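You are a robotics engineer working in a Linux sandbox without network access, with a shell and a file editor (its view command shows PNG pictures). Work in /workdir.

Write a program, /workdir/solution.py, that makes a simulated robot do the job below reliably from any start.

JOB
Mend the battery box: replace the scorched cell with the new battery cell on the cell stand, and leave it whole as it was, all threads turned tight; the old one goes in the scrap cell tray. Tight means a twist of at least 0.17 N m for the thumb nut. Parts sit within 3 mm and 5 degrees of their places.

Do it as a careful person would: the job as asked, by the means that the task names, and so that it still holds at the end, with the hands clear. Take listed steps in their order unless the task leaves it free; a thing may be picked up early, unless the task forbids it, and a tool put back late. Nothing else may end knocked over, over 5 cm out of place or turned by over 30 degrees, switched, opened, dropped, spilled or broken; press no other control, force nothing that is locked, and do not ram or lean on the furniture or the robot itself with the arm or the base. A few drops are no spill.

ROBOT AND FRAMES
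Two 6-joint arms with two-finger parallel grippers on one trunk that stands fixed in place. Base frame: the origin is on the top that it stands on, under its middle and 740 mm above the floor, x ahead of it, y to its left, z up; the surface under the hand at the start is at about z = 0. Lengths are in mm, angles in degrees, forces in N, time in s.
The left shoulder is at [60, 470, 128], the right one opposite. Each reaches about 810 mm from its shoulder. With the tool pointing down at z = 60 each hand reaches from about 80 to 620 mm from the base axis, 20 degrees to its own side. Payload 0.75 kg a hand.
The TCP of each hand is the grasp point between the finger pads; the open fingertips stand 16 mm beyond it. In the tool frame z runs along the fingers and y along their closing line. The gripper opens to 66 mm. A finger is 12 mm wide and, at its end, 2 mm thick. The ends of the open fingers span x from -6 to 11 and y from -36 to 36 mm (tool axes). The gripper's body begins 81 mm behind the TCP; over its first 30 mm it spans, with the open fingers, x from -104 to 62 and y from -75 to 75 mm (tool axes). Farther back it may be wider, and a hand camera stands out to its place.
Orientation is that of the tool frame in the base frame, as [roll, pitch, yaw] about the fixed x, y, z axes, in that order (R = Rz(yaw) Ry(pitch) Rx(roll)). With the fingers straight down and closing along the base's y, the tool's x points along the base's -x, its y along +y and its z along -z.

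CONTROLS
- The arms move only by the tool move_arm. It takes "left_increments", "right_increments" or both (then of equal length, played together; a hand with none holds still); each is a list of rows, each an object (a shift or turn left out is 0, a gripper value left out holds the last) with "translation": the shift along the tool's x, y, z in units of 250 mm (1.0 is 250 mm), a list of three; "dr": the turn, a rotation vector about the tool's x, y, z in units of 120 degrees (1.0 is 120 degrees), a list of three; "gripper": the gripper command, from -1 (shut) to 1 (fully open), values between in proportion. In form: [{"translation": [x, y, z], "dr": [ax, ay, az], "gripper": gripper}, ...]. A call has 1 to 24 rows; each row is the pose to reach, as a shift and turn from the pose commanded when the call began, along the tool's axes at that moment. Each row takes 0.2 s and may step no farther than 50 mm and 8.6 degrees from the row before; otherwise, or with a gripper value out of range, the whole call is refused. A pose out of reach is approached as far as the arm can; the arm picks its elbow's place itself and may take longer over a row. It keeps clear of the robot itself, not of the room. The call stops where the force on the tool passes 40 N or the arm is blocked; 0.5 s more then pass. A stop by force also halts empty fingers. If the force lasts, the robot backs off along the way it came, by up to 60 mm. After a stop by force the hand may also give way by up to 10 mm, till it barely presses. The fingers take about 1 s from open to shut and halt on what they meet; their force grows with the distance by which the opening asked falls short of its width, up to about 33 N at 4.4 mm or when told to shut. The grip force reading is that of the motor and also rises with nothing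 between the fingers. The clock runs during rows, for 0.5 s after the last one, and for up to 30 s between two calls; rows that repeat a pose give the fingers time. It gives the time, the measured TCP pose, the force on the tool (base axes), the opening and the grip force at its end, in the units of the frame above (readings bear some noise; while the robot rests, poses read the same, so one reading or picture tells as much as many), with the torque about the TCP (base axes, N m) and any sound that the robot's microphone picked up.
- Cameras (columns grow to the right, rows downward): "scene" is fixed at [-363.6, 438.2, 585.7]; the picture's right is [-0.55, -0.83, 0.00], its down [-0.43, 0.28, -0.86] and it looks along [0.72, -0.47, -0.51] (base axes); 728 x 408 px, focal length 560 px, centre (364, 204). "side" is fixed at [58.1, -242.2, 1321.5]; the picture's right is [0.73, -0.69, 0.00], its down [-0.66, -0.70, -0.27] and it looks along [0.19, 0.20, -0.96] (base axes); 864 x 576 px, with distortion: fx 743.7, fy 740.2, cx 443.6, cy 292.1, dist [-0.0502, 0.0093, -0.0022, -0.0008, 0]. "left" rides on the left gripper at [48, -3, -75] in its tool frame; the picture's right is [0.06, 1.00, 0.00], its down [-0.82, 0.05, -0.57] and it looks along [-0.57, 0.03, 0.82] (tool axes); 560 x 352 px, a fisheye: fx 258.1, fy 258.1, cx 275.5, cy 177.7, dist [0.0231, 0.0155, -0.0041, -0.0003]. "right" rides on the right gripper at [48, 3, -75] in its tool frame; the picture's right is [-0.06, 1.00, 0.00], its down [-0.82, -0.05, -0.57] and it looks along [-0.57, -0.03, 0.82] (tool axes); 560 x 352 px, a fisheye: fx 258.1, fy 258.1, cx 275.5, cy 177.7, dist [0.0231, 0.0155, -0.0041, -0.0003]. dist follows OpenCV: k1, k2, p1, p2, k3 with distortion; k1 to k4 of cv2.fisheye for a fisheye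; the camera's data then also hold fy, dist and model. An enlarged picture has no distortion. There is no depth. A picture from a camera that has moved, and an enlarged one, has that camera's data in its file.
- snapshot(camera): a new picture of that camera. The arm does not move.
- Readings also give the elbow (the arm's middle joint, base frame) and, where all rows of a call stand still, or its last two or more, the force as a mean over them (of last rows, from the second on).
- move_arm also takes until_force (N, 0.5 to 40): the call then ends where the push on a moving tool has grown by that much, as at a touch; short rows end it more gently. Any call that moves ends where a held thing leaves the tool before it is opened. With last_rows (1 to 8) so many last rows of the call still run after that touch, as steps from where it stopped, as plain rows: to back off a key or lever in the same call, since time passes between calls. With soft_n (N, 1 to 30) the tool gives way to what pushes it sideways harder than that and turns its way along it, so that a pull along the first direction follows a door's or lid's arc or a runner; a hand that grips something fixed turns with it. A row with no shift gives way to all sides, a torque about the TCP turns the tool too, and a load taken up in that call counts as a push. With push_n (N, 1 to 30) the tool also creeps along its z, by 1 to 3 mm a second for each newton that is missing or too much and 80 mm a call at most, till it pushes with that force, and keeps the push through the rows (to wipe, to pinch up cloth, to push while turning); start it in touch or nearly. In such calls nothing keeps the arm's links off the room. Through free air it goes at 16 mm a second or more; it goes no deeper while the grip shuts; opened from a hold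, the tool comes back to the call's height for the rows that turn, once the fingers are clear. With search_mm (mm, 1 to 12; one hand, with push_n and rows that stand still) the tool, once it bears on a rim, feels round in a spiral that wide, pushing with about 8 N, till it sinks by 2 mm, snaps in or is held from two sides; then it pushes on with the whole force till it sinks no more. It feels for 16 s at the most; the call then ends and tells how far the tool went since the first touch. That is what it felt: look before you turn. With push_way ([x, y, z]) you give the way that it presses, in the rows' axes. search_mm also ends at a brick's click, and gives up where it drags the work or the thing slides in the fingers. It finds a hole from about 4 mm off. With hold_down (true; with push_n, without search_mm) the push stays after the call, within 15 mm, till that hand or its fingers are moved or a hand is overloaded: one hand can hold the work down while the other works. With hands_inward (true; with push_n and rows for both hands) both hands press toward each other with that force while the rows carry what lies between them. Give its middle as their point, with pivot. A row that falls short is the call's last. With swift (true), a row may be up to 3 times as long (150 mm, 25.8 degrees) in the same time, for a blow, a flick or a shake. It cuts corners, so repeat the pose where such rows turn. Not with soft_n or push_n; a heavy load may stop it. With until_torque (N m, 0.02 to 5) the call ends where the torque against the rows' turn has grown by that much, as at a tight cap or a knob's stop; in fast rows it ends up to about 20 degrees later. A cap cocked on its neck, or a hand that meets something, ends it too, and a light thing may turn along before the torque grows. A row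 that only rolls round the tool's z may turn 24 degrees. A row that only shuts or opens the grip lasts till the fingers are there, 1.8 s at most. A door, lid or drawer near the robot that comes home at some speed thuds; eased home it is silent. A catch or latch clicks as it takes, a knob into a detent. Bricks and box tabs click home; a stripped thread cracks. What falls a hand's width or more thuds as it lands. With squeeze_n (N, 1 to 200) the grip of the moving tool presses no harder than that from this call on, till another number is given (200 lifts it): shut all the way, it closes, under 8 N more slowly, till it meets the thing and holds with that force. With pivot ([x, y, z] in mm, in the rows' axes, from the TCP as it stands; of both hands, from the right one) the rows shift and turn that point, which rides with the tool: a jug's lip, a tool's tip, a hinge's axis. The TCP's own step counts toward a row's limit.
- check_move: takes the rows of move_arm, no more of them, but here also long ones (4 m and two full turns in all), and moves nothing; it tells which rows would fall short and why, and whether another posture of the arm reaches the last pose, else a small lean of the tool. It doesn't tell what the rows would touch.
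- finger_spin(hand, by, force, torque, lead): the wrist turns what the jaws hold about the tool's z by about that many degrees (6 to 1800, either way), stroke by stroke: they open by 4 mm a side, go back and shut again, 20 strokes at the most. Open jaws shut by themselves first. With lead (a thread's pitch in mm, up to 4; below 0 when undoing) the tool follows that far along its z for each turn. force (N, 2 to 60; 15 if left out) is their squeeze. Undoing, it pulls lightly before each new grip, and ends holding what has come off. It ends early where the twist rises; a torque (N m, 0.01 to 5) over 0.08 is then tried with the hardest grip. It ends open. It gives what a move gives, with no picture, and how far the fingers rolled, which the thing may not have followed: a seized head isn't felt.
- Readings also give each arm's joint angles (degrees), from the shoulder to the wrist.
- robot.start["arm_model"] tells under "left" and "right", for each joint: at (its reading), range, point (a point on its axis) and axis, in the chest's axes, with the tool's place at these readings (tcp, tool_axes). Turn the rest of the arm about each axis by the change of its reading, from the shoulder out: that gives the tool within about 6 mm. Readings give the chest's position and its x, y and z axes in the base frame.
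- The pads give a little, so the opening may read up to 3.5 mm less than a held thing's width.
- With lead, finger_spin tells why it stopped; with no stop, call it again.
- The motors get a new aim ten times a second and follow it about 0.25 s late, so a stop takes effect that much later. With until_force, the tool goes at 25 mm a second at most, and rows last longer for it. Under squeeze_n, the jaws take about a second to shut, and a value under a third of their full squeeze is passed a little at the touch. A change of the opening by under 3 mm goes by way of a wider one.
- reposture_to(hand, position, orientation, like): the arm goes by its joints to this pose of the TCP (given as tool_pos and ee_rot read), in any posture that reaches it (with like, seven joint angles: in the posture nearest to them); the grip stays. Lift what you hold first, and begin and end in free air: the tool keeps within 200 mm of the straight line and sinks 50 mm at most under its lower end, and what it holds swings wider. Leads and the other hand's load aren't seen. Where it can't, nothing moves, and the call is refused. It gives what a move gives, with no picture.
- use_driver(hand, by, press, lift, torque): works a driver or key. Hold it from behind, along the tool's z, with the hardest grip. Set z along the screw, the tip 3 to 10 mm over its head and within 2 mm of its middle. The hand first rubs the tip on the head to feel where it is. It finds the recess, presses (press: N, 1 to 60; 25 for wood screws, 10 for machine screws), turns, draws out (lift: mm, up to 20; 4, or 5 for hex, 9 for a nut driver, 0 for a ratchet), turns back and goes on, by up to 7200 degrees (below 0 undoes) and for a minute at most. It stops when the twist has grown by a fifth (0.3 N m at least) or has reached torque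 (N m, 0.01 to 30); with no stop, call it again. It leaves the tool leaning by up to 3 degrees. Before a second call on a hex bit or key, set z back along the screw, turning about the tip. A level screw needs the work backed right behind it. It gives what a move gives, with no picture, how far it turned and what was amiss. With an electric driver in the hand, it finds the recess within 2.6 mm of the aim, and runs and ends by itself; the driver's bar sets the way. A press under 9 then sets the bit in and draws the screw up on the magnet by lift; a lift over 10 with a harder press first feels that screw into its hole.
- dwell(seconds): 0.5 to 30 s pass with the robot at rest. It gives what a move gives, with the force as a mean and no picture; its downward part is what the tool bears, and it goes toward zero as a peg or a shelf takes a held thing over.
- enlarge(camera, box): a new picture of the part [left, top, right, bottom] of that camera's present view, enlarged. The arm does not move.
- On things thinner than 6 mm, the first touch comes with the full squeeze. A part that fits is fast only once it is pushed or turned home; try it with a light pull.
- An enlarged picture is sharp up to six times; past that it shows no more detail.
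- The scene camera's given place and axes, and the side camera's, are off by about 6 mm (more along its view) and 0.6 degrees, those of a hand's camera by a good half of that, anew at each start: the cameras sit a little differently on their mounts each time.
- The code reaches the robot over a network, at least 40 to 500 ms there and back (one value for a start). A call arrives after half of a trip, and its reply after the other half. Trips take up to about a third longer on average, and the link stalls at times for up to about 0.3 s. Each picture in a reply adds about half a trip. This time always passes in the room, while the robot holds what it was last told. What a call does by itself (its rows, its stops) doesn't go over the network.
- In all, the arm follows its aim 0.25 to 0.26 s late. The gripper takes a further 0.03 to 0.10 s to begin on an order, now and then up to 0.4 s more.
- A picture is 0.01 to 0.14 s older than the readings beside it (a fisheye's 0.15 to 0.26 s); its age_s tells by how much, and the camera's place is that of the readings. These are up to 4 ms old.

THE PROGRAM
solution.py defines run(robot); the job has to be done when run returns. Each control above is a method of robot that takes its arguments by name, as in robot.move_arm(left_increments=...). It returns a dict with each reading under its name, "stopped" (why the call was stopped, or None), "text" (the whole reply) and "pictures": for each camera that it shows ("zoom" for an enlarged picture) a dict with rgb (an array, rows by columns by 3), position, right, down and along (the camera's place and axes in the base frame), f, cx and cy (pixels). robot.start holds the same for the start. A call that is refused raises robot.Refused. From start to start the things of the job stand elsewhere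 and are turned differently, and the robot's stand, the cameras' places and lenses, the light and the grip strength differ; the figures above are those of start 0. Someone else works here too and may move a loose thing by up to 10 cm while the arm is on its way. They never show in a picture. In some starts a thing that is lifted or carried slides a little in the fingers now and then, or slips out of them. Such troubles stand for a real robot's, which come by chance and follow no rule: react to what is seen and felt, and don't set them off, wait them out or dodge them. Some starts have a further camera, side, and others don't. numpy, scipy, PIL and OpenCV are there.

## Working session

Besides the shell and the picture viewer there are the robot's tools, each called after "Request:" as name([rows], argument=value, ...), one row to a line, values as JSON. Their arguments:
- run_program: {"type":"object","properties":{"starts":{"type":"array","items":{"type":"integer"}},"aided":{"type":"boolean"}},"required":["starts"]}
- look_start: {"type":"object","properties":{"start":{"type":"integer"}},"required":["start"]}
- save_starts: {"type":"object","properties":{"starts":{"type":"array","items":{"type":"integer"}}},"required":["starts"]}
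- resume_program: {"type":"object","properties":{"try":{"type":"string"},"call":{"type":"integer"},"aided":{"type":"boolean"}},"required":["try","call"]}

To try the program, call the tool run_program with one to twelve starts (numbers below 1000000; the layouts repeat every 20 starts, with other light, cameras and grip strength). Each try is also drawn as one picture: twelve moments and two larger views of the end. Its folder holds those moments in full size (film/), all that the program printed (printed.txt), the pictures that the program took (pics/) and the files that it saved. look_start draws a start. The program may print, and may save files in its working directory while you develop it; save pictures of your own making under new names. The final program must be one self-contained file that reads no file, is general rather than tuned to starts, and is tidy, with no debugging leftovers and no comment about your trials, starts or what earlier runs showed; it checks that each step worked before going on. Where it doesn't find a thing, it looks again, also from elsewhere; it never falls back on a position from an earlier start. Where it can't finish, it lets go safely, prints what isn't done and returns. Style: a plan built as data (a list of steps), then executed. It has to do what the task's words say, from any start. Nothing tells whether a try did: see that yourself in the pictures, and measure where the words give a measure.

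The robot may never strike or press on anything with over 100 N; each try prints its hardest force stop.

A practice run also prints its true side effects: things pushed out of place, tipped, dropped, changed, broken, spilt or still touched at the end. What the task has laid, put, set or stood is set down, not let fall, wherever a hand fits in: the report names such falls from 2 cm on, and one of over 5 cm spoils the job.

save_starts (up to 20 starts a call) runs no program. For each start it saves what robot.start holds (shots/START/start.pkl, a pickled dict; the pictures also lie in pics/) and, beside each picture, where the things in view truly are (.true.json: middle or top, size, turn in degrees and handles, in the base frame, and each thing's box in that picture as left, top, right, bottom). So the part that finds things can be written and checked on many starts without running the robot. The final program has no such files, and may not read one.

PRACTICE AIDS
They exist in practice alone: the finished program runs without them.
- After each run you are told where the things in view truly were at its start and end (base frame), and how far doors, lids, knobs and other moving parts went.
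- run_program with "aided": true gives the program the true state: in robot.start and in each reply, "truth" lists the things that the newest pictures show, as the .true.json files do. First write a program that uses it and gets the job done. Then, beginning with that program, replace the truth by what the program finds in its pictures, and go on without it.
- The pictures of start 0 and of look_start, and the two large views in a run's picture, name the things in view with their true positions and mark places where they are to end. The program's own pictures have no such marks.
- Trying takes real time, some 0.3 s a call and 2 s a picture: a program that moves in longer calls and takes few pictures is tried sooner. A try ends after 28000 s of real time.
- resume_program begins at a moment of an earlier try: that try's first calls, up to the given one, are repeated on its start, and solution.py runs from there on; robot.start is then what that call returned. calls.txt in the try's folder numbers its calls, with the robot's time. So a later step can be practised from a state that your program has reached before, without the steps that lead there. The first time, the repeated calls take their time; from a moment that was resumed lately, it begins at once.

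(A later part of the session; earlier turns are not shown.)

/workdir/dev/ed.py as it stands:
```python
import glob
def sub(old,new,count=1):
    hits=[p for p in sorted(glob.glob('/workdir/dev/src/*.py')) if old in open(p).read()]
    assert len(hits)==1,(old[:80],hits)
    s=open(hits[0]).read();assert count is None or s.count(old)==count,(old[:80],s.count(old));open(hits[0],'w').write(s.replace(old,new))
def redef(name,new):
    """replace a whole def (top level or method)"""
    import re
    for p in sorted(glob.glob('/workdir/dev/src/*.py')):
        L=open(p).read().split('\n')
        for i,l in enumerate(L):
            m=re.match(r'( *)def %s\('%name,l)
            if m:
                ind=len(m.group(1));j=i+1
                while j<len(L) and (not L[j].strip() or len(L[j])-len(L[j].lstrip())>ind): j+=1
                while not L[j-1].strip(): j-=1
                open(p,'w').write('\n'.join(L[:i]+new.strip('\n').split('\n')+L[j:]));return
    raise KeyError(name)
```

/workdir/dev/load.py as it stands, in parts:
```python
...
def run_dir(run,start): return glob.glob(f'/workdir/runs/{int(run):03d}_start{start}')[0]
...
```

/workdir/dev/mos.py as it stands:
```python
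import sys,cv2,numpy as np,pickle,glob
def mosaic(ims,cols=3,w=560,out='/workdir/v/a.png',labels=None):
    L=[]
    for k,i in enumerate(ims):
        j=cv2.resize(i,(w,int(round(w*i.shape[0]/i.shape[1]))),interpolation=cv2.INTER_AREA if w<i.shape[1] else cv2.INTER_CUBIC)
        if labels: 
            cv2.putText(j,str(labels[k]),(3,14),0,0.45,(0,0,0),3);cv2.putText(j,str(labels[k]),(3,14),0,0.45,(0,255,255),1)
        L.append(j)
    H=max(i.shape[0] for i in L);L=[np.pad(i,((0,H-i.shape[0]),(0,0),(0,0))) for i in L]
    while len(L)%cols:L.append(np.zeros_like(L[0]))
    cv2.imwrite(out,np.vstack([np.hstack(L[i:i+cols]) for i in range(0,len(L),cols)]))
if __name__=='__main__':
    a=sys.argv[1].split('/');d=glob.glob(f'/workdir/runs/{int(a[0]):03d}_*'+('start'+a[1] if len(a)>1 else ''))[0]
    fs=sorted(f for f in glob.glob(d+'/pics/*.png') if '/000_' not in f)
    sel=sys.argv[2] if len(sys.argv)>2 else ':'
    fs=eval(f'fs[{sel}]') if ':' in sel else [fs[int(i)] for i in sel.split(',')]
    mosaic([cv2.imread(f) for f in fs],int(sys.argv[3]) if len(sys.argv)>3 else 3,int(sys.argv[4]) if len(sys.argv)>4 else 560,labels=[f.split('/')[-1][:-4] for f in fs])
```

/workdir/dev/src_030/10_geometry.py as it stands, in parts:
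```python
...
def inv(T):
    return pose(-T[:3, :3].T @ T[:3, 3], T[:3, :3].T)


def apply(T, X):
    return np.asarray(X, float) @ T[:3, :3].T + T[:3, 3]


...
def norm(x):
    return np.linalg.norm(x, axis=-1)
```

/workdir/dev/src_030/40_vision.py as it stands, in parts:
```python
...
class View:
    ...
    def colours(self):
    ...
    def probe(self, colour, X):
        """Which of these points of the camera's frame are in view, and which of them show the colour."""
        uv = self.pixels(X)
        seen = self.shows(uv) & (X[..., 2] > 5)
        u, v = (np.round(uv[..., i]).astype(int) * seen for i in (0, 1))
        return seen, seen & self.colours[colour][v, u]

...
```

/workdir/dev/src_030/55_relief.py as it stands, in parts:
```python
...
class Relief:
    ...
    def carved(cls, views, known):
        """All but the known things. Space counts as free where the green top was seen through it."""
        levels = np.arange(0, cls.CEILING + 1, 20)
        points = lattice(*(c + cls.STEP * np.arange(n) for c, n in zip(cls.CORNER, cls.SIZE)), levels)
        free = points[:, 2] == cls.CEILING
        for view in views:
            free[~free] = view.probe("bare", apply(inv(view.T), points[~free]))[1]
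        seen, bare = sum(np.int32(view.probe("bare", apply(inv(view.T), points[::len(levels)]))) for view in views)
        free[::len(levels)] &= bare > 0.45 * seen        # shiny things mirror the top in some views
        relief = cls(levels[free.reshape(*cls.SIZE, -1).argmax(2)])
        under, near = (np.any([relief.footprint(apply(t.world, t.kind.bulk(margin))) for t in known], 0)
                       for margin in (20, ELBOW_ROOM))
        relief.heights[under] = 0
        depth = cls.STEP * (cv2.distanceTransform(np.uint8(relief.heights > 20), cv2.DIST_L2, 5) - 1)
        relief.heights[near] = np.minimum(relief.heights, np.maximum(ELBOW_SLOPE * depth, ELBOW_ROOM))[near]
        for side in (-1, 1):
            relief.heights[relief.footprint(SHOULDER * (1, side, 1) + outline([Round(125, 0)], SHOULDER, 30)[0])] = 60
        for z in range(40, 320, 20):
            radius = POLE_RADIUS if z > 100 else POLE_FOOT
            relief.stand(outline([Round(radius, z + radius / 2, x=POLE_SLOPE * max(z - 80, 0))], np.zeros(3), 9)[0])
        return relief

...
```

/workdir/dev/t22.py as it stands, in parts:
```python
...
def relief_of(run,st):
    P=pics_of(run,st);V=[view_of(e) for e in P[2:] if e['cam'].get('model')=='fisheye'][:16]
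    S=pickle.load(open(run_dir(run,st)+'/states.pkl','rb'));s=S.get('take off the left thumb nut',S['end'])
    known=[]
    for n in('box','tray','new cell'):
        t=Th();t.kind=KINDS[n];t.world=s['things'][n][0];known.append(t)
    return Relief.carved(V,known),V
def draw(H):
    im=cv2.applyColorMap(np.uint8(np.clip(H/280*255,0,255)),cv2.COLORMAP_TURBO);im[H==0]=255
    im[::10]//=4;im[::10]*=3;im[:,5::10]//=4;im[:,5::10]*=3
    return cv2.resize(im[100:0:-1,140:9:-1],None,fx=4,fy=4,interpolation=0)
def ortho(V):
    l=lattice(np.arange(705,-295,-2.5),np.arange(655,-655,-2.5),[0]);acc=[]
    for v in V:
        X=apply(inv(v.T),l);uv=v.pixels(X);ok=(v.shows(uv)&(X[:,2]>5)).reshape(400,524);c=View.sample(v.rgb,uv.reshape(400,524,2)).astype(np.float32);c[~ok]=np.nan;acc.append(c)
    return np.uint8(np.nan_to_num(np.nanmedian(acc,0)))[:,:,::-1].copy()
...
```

```bash
cd /workdir/dev; cat load.py | head -60; cat dry.py; sed -n 1,75p src/40_vision.py; cat > t36.py <<'E'
from t22 import *
import sys,warnings;warnings.simplefilter('ignore')
for a in sys.argv[1].split(','):
    run,st=a.split('/');r,V=relief_of(int(run),int(st));ims+=[draw(r.heights),ortho(V)];lab+=[st,st]
mosaic(ims,2,700,labels=lab)
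E
python3 t36.py 30/204,30/307
```

```text
import glob,pickle,numpy as np
np.set_printoptions(precision=2,suppress=True,linewidth=190)
for _f in sorted(glob.glob('/workdir/dev/src/*.py')): exec(compile(open(_f).read(),_f,'exec'))
class FakeRobot:
    def __init__(s,n): s.start=pickle.load(open(f'/workdir/shots/{n}/start.pkl','rb'))
def fake_arm(n=10,h='right'):
    r=FakeRobot(n);return Arm(r,h,Belief(),dict(r.start))
import json
def truth_of(n):
    T={}
    for f in glob.glob(f'/workdir/shots/{n}/**/*.true.json',recursive=True):
        j=json.load(open(f));j=j if isinstance(j,list) else j.get('things',j)
        for t in j:
            t.setdefault('centre',t.get('top'));T[t['name']]=t
    return T
def run_dir(run,start): return glob.glob(f'/workdir/runs/{int(run):03d}_start{start}')[0]
def pics_of(run,start): return pickle.load(open(run_dir(run,start)+'/pics.pkl','rb'))
def view_of(e):
    v=View(dict(e['cam'],rgb=cv2.imdecode(e['jpg'],1)[:,:,::-1]));v.T=e['T'];v.free=cv2.imdecode(e['free'],0);return v
KINDS={n:k for n,k,_ in INVENTORY}
# dry run of the plan with ideal kinematics and no vision
from t24 import *
import load,sys,traceback
G=vars(load);S=dict(t=0,calls=0,pics=0,w=24,spin=0,top=0)
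class Refused(Exception): pass
def call(s,control,**k):
    S['calls']+=1;S['t']+=.8;r={'stopped':None,'text':''}
    if control=='move_arm':
        rows=k[s.name+'_increments'];S['t']+=.2*len(rows);assert 1<=len(rows)<=24
        X=np.array([np.zeros(6)]+[np.r_[np.multiply(x['translation'],250),np.multiply(x['dr'],120)] for x in rows]);D=np.array([untwist(inv(twist(a))@twist(b)) for a,b in zip(X,X[1:])])
        if norm(D[:,:3]).max()>50 or any((norm(d[3:])>8.6) and (norm(d[3:5])>.01 or abs(d[5])>24) for d in D): print('  REFUSED',norm(D[:,:3]).max(),norm(D[:,3:]).max())
        d=s.command-s.q;s.q=s.q+np.sign(d)*np.maximum(abs(d)-DEAD_BAND,0)
        for x in rows:
            if 'gripper' in x: s.readings[s.name+'_grip_width']=max((x['gripper']+1)*33,S['w']-1.1);S['tw']=0
        if 'until_torque' in k:
            S['spin']+=1
            if S['spin']%10==0: r['stopped']='torque'
        S['tw']=S.get('tw',0)+abs(d[5])*(s.opening<24);s.readings[s.name+'_moment']=[0,0,.12+min(.01*S['tw'],.4)]
    return r
Arm.call=call
class V:
    T=np.eye(4)
    def probe(s,c,X): m=np.ones(X.shape[:-1],bool);k=m.copy();k[1]=0;return m,k
def pic(s,*a): S['pics']+=1;S['calls']+=2;S['t']+=1.5;return V()
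Arm.picture=pic;Bench.measure=lambda *a:True
st=G['straddle']
def straddle(b,a,t,*x,**k): S['w']=t.kind.width;return st(b,a,t,*x,**k)
G['straddle']=straddle
pr=G['press']
def press(a,T,h): pr(a,T,[max(x,0) for x in h if x>-3]);return True
G['press']=press
mv=Arm.move
def move(arm,*w,**k):
    if arm.held and len(w)>1:
        S['ways'].append(np.array([(T@arm.held.T)[:3,3] for T in w]));S['len']+=norm(np.diff(S['ways'][-1],axis=0)).sum()
        if (h:=S['ways'][-1][:,2].max())>150: print('  high',arm.held.name,round(h),w[0][:2,3].round(),w[-1][:2,3].round())
    return mv(arm,*w,**k)
Arm.move=move
ims=[]
if __name__=='__main__':
  for n in (map(int,sys.argv[1].split(',')) if len(sys.argv)>1 else range(20)):
    S.update(t=0,calls=0,pics=0,spin=0,top=0,ways=[],len=0);b=fake_bench(n);b.robot.Refused=Refused;t0=time.time()
    for nm in('left nut','right nut'): b.things[nm].T=at_height(b.things[nm].T,HOOD_TOP)
    for a in b.arms: a.forget_command()
    G['ATTEMPTS']=1
    try: ok=all(attempt(b,*step) for step in PLAN[5:12]);H=b.standing(0).heights;ok=ok and all(attempt(b,*step) for step in PLAN[12:])
    except Exception: ok=False;traceback.print_exc()
    print(n,ok,'t %.0f'%S['t'],S['calls'],S['pics'],'len %d cpu %d'%(S['len'],time.time()-t0),flush=True)
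    im=cv2.applyColorMap(np.uint8(np.clip(H/280*255,0,255)),cv2.COLORMAP_TURBO);im[H==0]=255;im=cv2.resize(im,None,fx=5,fy=5,interpolation=0)
    for w in S['ways']:
        for p in w: cv2.circle(im,(int((p[1]+755)/2),int((p[0]+305)/2)),2,(0,0,0) if p[2]<45 else (255,0,255),-1)
    ims.append(im[430:50:-1,675:20:-1])
  mosaic(ims,3,600,labels=sys.argv[1].split(',') if len(sys.argv)>1 else list(range(20)))
# ---------------------------------------------------------------- pictures

class View:
    """A picture with its lens, its colour gradients and its colour classes."""

    def __init__(self, picture):
        u, _, v = np.linalg.svd(np.array([picture["right"], picture["down"], picture["along"]], float).T)
        self.T = pose(picture["position"], u @ v)
        self.f, self.centre = picture["f"], np.array([picture["cx"], picture["cy"]]) - 0.5
        self.focal = np.array([self.f, picture.get("fy") or self.f])
        self.dist = list(picture.get("dist", ()))
        self.rgb = np.ascontiguousarray(picture["rgb"])
        self.h, self.w = self.rgb.shape[:2]
        self.free = np.ones((self.h, self.w), np.uint8)

    @cached_property
    def gradients(self):
        tone = cv2.GaussianBlur(20 * np.sqrt(self.rgb.astype(np.float32) + 10), (0, 0), 1.0)
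        return cv2.Sobel(tone, -1, 1, 0, scale=1 / 8), cv2.Sobel(tone, -1, 0, 1, scale=1 / 8)

    @cached_property
    def colours(self):
        r, g, b = np.log(cv2.GaussianBlur(self.rgb.astype(np.float32), (0, 0), 0.8) + 8).transpose(2, 0, 1)
        gr, gb = g - r, g - b
        green = (gr + 0.5 * gb > 0.27) & (gr > 0.15) & (gb > -0.05)
        return {"green": green, "bare": cv2.erode(np.uint8(green), np.ones((5, 5))) > 0,
                "not green": ~green, "grey": ~green & (gr > -0.25) & (abs(gb) < 0.3),
                "blue": (gr > 0.1) & (gb < -0.2), "purple": (gr < -0.1) & (gb < -0.22),
                "red": (gr < -0.1) & (abs(gb) < -0.7 * gr)}

    def probe(self, colour, X):
        """Which of these points of the camera's frame are in view, and which of them show the colour."""
        uv = self.pixels(X)
        seen = self.shows(uv) & (X[..., 2] > 5)
        u, v = (np.round(uv[..., i]).astype(int) * seen for i in (0, 1))
        return seen, seen & self.colours[colour][v, u]

    def pixels(self, X):
        p = np.clip(X[..., :2] / np.maximum(X[..., 2:], 1.0), -20, 20)
        if self.dist:
            r = norm(p)[..., None] + 1e-9
            if len(self.dist) == 4:
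                p = p / r * np.arctan(r) * np.polyval([*self.dist[::-1], 1], np.arctan(r) ** 2)
            else:
                p = p * np.polyval([self.dist[1], self.dist[0], 1], np.minimum(r, 1) ** 2)
        return self.focal * p + self.centre

    def shows(self, uv):
        u, v = np.round(uv[..., 0]).astype(int), np.round(uv[..., 1]).astype(int)
        inside = (u > 3) & (v > 3) & (u < self.w - 4) & (v < self.h - 4)
        return inside & (self.free[np.clip(v, 0, self.h - 1), np.clip(u, 0, self.w - 1)] > 0)

    def cover(self, X):
        """Leaves out what lies behind the hull of these points."""
        hull = cv2.convexHull(np.clip(self.pixels(X), -2e4, 2e4).astype(np.int32))
        cv2.fillConvexPoly(self.free, hull, 0)
        cv2.polylines(self.free, [hull], True, 0, 8)

    @staticmethod
    def sample(image, uv):
        uv = uv.astype(np.float32)
        return cv2.remap(image, uv[..., 0], uv[..., 1], cv2.INTER_LINEAR)

    def contrast(self, uv, n):
        """Strength of an edge across the normals n."""
        gx, gy = (self.sample(g, uv) for g in self.gradients)
        nx, ny = n[..., :1].astype(np.float32), n[..., 1:].astype(np.float32)
        return np.maximum(norm(gx * nx + gy * ny) - norm(gy * nx - gx * ny), 0)

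    def nearest_edges(self, uv, n, reach):
        """Distance along each normal to the likeliest edge, and a weight for it."""
        offsets = 0.5 * np.arange(-int(2 * reach) - 2, int(2 * reach) + 3)
        r = self.contrast(uv[:, None] + offsets[None, :, None] * n[:, None], n[:, None])
        mid = r[:, 1:-1]
        peaks = (mid >= r[:, :-2]) & (mid > r[:, 2:])
```

View /workdir/v/a.png

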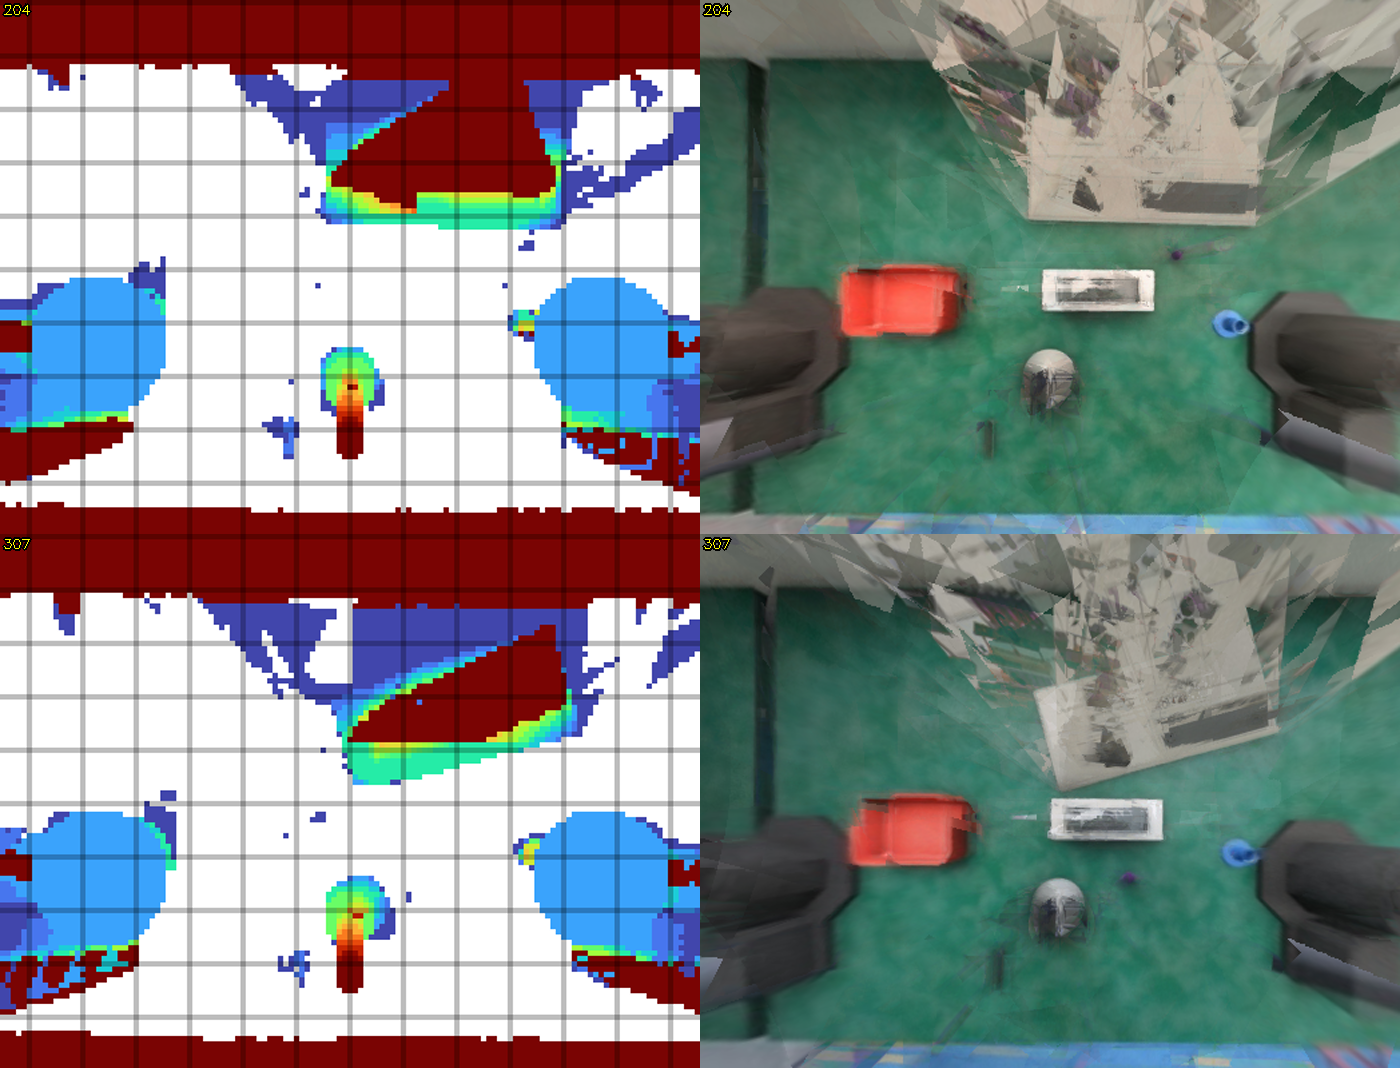

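```bash
cd /workdir/dev; cat > /tmp/e.py <<'E'
from ed import *
sub('''        free = points[:, 2] == cls.CEILING
        for view in views:
            free[~free] = view.probe("bare", apply(inv(view.T), points[~free]))[1]
        seen, bare = sum(np.int32(view.probe("bare", apply(inv(view.T), points[::len(levels)]))) for view in views)
        free[::len(levels)] &= bare > 0.45 * seen        # shiny things mirror the top in some views
''','''        free, top, votes = points[:, 2] == cls.CEILING, points[::len(levels)], 0
        for view in views:
            free[~free] = view.probe("bare", apply(inv(view.T), points[~free]))[1]
            seen, bare = view.probe("bare", apply(inv(view.T), top))
            votes += (bare - 0.45 * seen) * (view.T[2, 3] / norm(top - view.T[:3, 3])) ** 3
        free[::len(levels)] = votes > 0                  # shiny things mirror the top; steep views count most
''')
E
PYTHONPATH=. python3 /tmp/e.py; ls ../runs | grep -E '^0(2[5-9]|30)' | tr '\n' ' '
cat > t37.py <<'E'
from t22 import *
import sys,warnings;warnings.simplefilter('ignore')
for a in sys.argv[1].split(','):
    run,st=a.split('/');r,V=relief_of(int(run),int(st));S=pickle.load(open(run_dir(run,st)+'/states.pkl','rb'))['take off the left thumb nut']
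    ims+=[draw(S['relief']),draw(r.heights),ortho(V)];lab+=[st,'new',st]
mosaic(ims,3,524,labels=lab)
E
python3 t37.py 30/204,30/307,30/305,30/317
```

```text
025_start2 026_start200 026_start201 026_start203 026_start204 026_start209 026_start211 026_start218 026_start219 027_start203 028_start203 029_start211 030_start201 030_start204 030_start209 030_start211 030_start302 030_start305 030_start307 030_start308 030_start312 030_start314 030_start316 030_start317 
```

View /workdir/v/a.png

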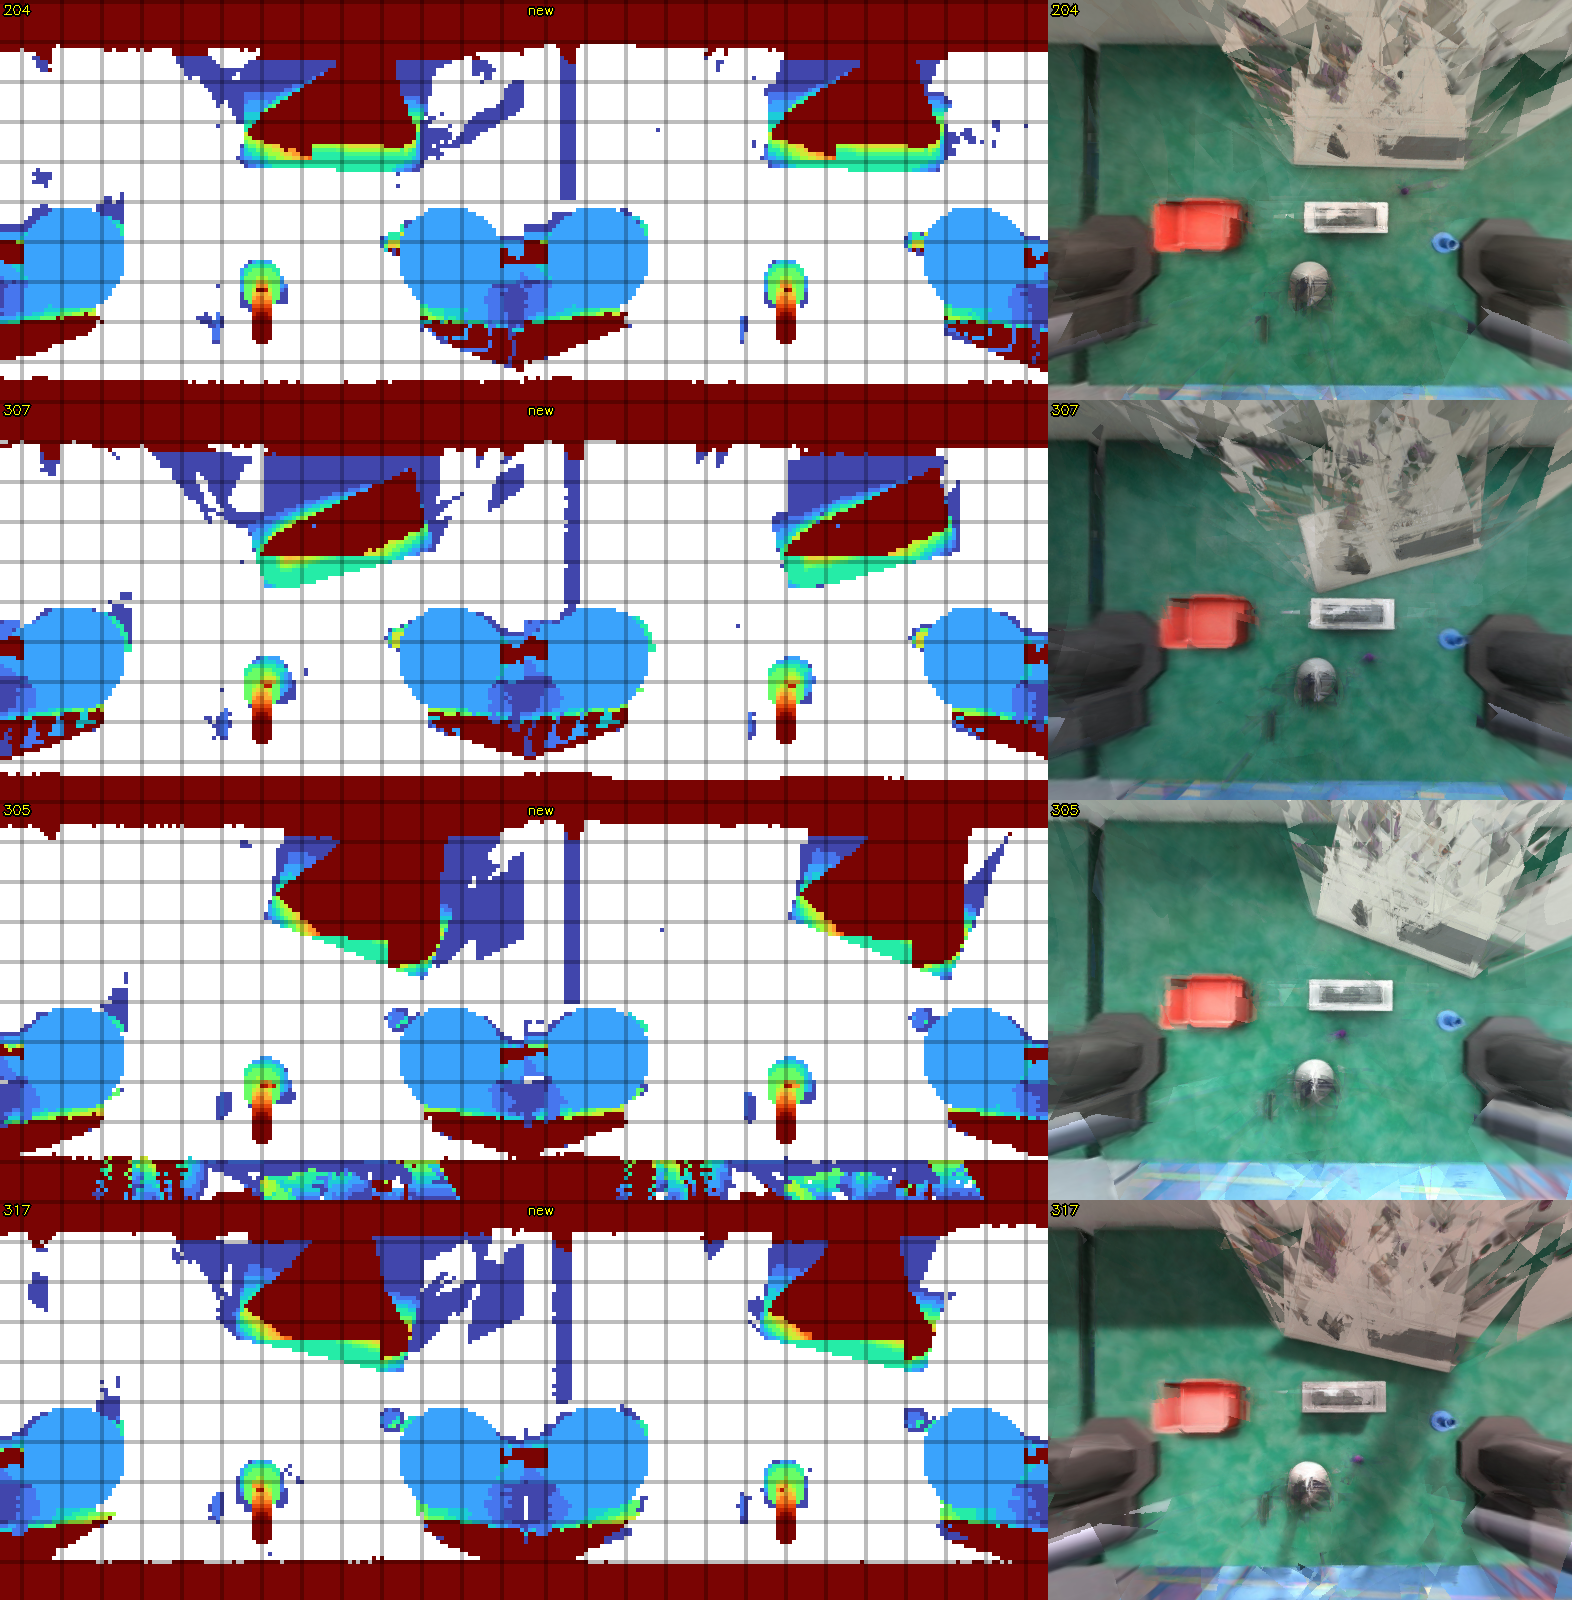

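```bash
cd /workdir/dev; cat > t38.py <<'E'
from t22 import *
import sys,warnings;warnings.simplefilter('ignore')
for a in sys.argv[1].split(','):
    run,st=a.split('/');r,V=relief_of(int(run),int(st))
    ims+=[draw(r.heights)];lab+=[st]
for a,i in [x.split(':') for x in sys.argv[2:]]:
    run,st=a.split('/');r,V=relief_of(int(run),int(st));v=V[int(i)];im=v.rgb[:,:,::-1].copy();ims.append(im.copy());im[~v.colours['bare']]=(255,0,255);ims.append(im);lab+=[st,st]
ims=[cv2.resize(i,(400,305),interpolation=cv2.INTER_AREA) for i in ims]
mosaic(ims,4,400,labels=lab)
E
python3 t38.py 30/201,30/209,30/211,30/302,30/308,30/312,30/314,30/316,26/200,26/203,26/218,26/219 30/204:3 30/302:3
```

```text
(no output)
```

View /workdir/v/a.png

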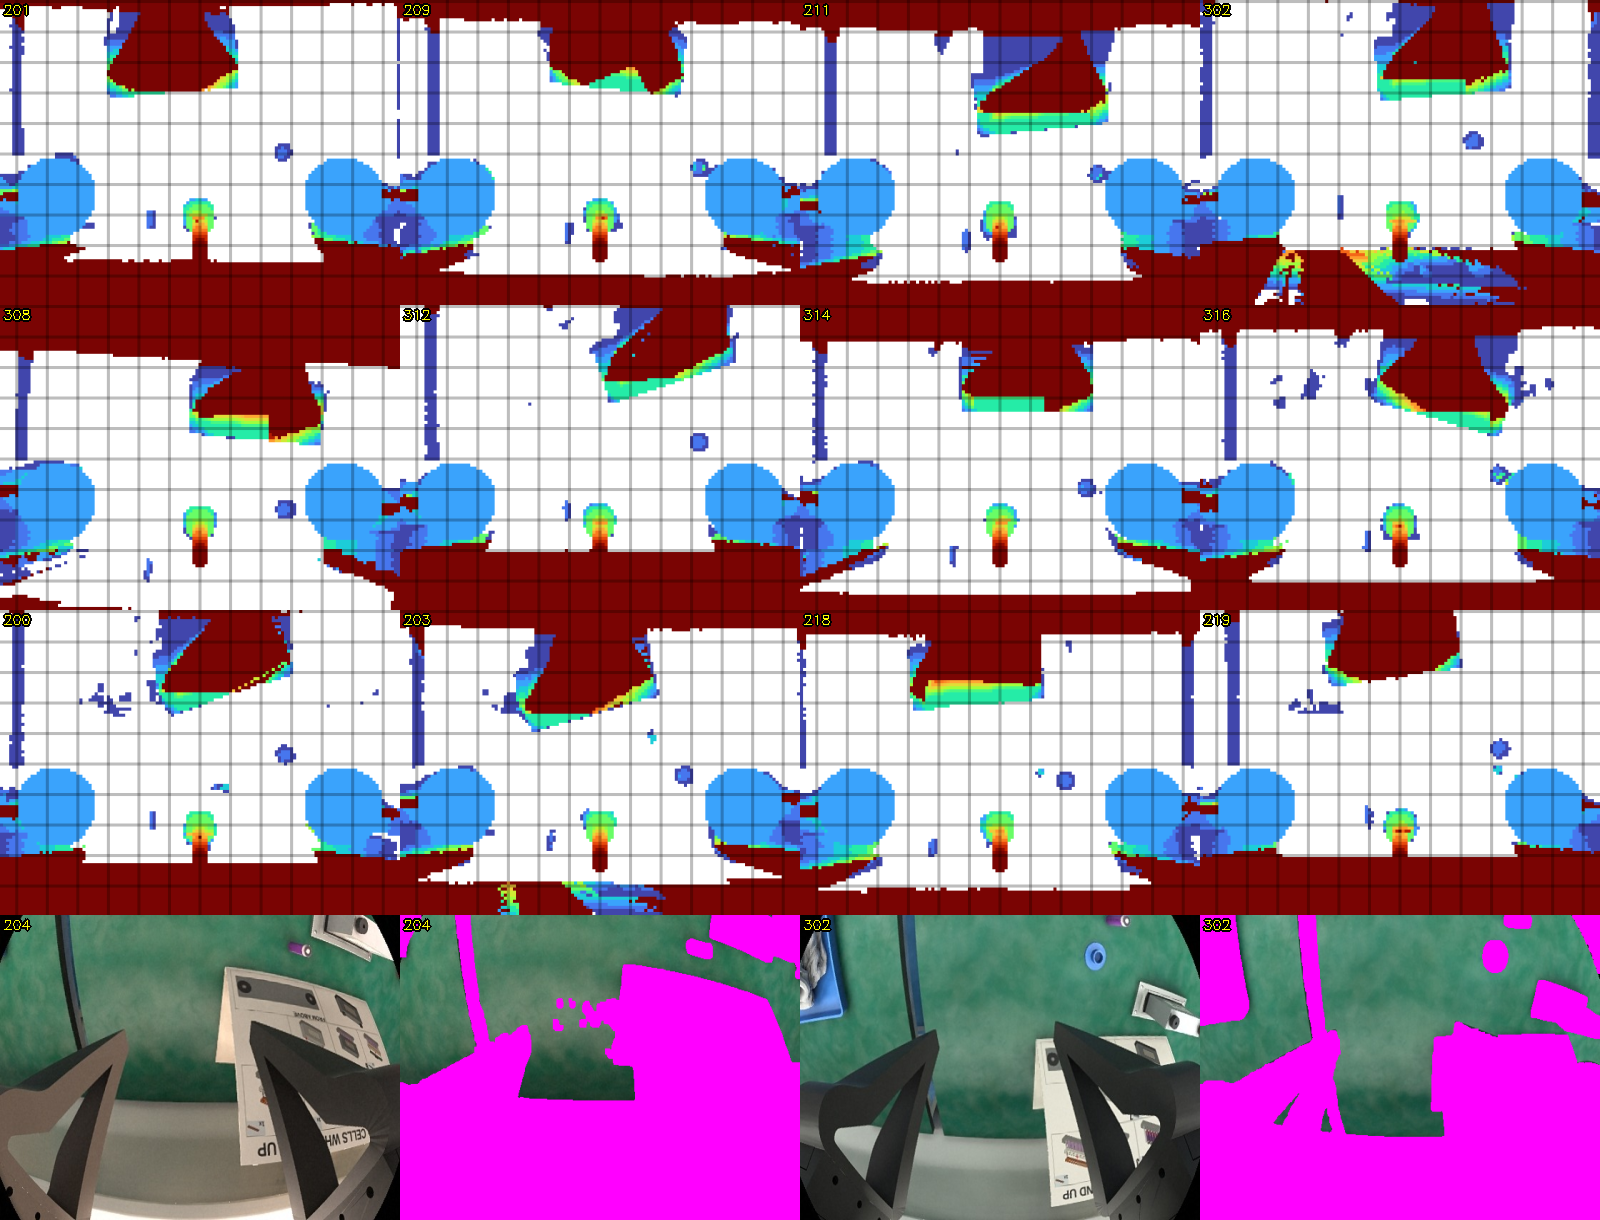

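```bash
cd /workdir/dev; cat > /tmp/e.py <<'E'
from ed import *
sub('''            seen, bare = view.probe("bare", apply(inv(view.T), top))
            votes += (bare - 0.45 * seen) * (view.T[2, 3] / norm(top - view.T[:3, 3])) ** 3
        free[::len(levels)] = votes > 0                  # shiny''','''            seen, green = view.probe("green", apply(inv(view.T), top))
            votes += (green - 0.4 * seen) * (view.T[2, 3] / norm(top - view.T[:3, 3])) ** 3
        free[::len(levels)] &= votes > 0                 # shiny''')
E
PYTHONPATH=. python3 /tmp/e.py; python3 t38.py 30/201,30/209,30/211,30/302,30/308,30/312,30/314,30/316,26/200,26/203,26/218,26/219,30/204,30/305,30/307,30/317; cat t24.py
```

```text
from load import *
from mos import mosaic
from t22 import draw,relief_of
import time
REAL={5:(18,5),8:(18,8),7:(17,7),2:(18,2),10:(18,10),18:(17,18)}
def fake_bench(n):
    b=Bench(FakeRobot(n));T=truth_of(n);bx=T['battery hood']['centre'];box=flat(bx[0],bx[1],0)
    class V:
        T=np.eye(4)
        def probe(s,c,X): return np.ones(len(X),bool),np.ones(len(X),bool)
    r=Relief.carved([V()],[]);P=lattice(*(c+10*np.arange(k) for c,k in zip(Relief.CORNER,Relief.SIZE)),[0])
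    l=T['battery box leaflet'];L=apply(inv(flat(*l['centre'][:2],l['yaw']+90)),P)
    H=np.where((abs(L[:,0])<100)&(abs(L[:,1])<213),np.minimum(280,60+(L[:,0]+100)*7),0)
    H[(P[:,0]<bx[0]-410)|(P[:,0]>bx[0]+430)]=280
    H[norm(P[:,:2]-(bx[0]-60,bx[1]-240))<32]=40;H[(abs(P[:,0]-bx[0]+275)<35)&(abs(P[:,1]-bx[1]-200)<15)]=20
    H[(P[:,0]<-50)&(P[:,0]>-130)&(abs(P[:,1])>410)]=280
    r.heights=np.maximum(r.heights,H.reshape(Relief.SIZE));b.relief=r;m=r.footprint(apply(box,BOX.bulk(100)))&(P[:,0]>60).reshape(Relief.SIZE);r.heights[m]=np.minimum(r.heights,np.maximum(100,2.8*(L[:,0]+100).reshape(Relief.SIZE)))[m]
    if n in REAL: b.relief=relief_of(*REAL[n])[0]
    b.things['box'].T=box;b.note(b.nest,'fixed',box)
    for t in b.things.values():
        if t.seat is not None: b.note(t,'box',box@t.seat)
    b.note(b.things['tray'],'table',flat(*T['scrap cell tray']['centre'][:2],T['scrap cell tray']['yaw']+90));b.note(b.things['new cell'],'table',flat(*T['battery cell']['centre'][:2],0))
    for a in b.arms: a.q=a.solve(a.home)
    return b
if __name__=='__main__':
  ims=[]
  for n in range(20):
    b=fake_bench(n);out=[];t0=time.time()
    for nm in('left nut','right nut','hood','board','bar','spacer'):
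        t=b.things[nm];a=min([a for a in b.arms if can_pick(b,a,t)],key=lambda a:a.polar(t.T)[0])
        try: S=free_spot(b,a,t,[a]);b.note(t,'table',S);out.append('%s(%d,%d,%d)'%(a.name[0],*S[:2,3],yaw_of(S)))
        except Trouble: out.append('NONE')
    try: out.append(free_spot(b,b.arms[0],b.things['scorched cell'],b.arms)[:2,3])
    except Trouble: out.append('NONE')
    c=b.things['new cell'];out.append([None if (T:=best_turn(b,a,c,c.T)) is None else round(b.standing(10,[c]).clearance(apply(grip_pose(a,c.kind,T),hand_bulk(38)))) for a in b.arms])
    print(n,*out);ims.append(draw(b.standing(0).heights)[60:,100:])
  mosaic(ims,5,330,labels=list(range(20)))
```

View /workdir/v/a.png

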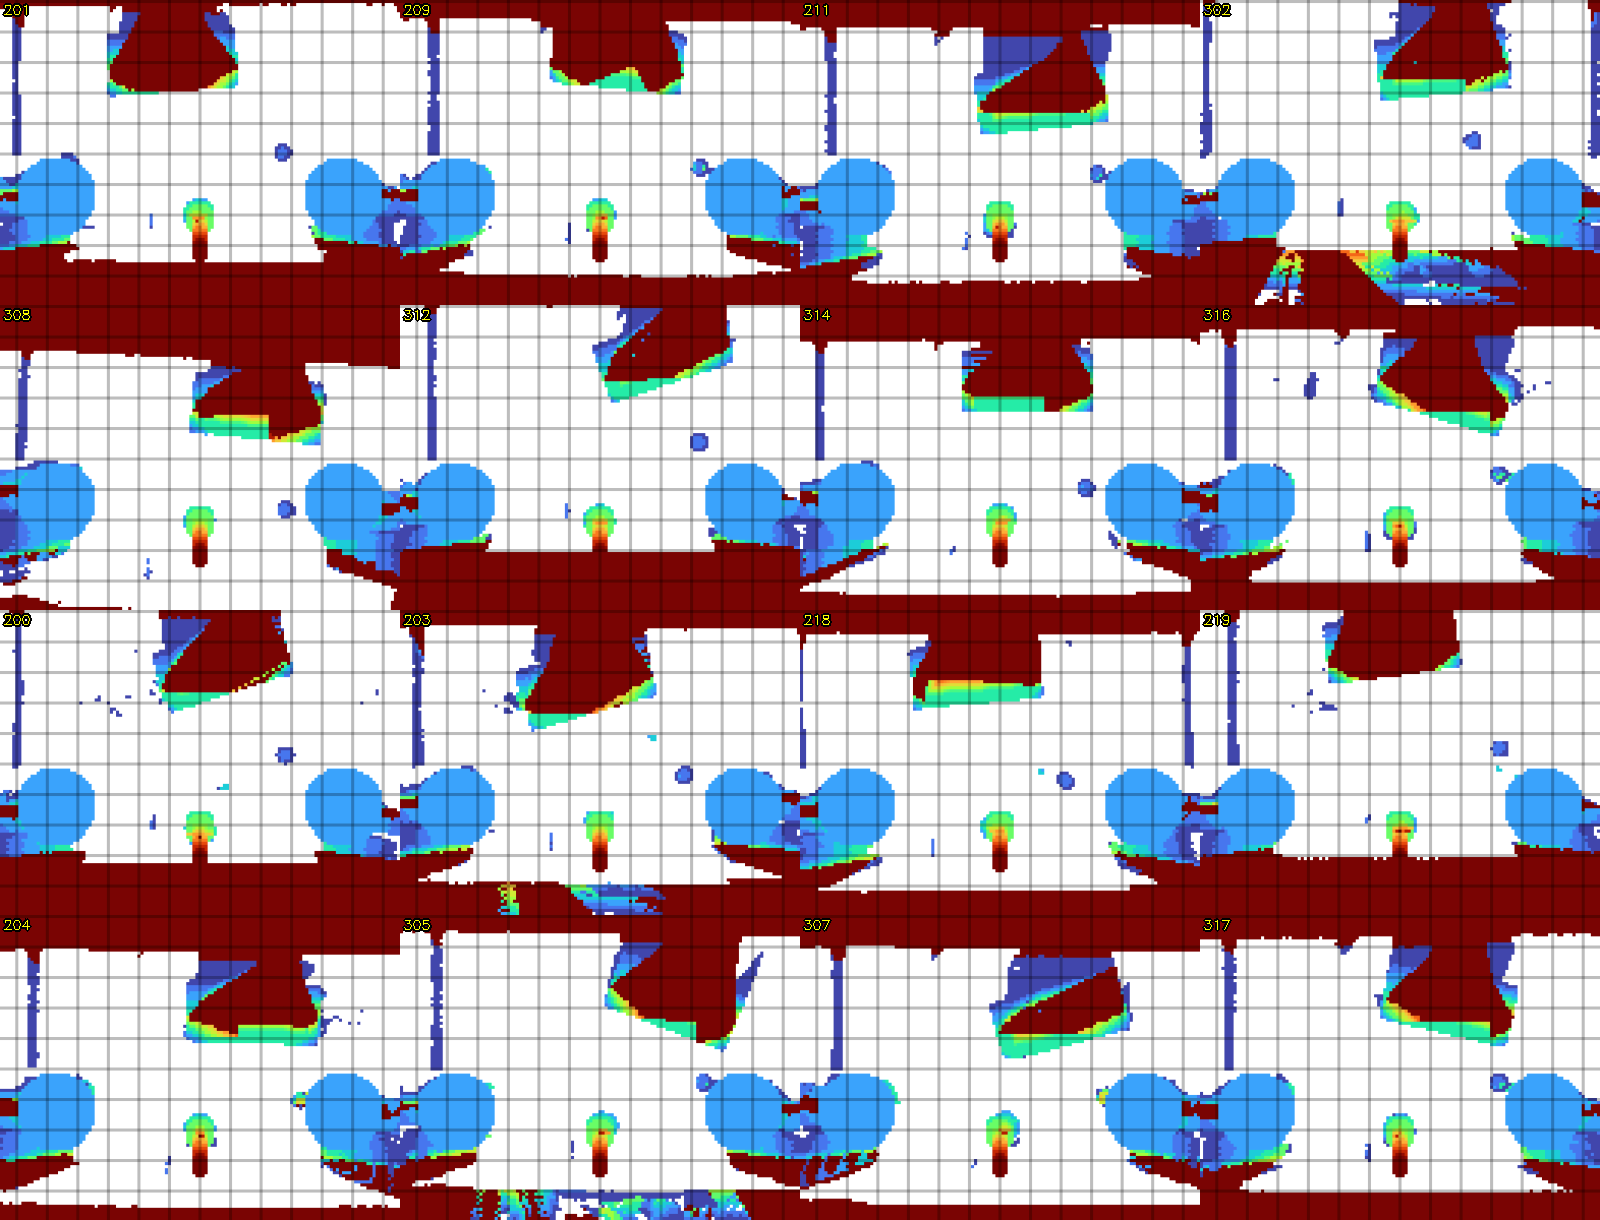

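```bash
cd /workdir/dev; cat > /tmp/e.py <<'E'
from ed import *
sub('''            seen, green = view.probe("green", apply(inv(view.T), top))
            votes += (green - 0.4 * seen)''','''            seen, bare = view.probe("bare or glare", apply(inv(view.T), top))
            votes += (bare - 0.5 * seen)''')
sub('''        green = (gr + 0.5 * gb > 0.27) & (gr > 0.15) & (gb > -0.05)
        return {"green": green, "bare": cv2.erode(np.uint8(green), np.ones((5, 5))) > 0,
''','''        green, pale = ((gr + 0.5 * gb > 0.27 * k) & (gr > 0.15 * k) & (gb > -0.05) for k in (1, 0.6))
        bare, glare = (cv2.erode(np.uint8(mask), np.ones((5, 5))) > 0 for mask in (green, pale))
        return {"green": green, "bare": bare, "bare or glare": glare,
''')
E
PYTHONPATH=. python3 /tmp/e.py; python3 t38.py 30/201,30/209,30/211,30/302,30/308,30/312,30/314,30/316,26/200,26/203,26/218,26/219,30/204,30/305,30/307,30/317
```

```text
(no output)
```

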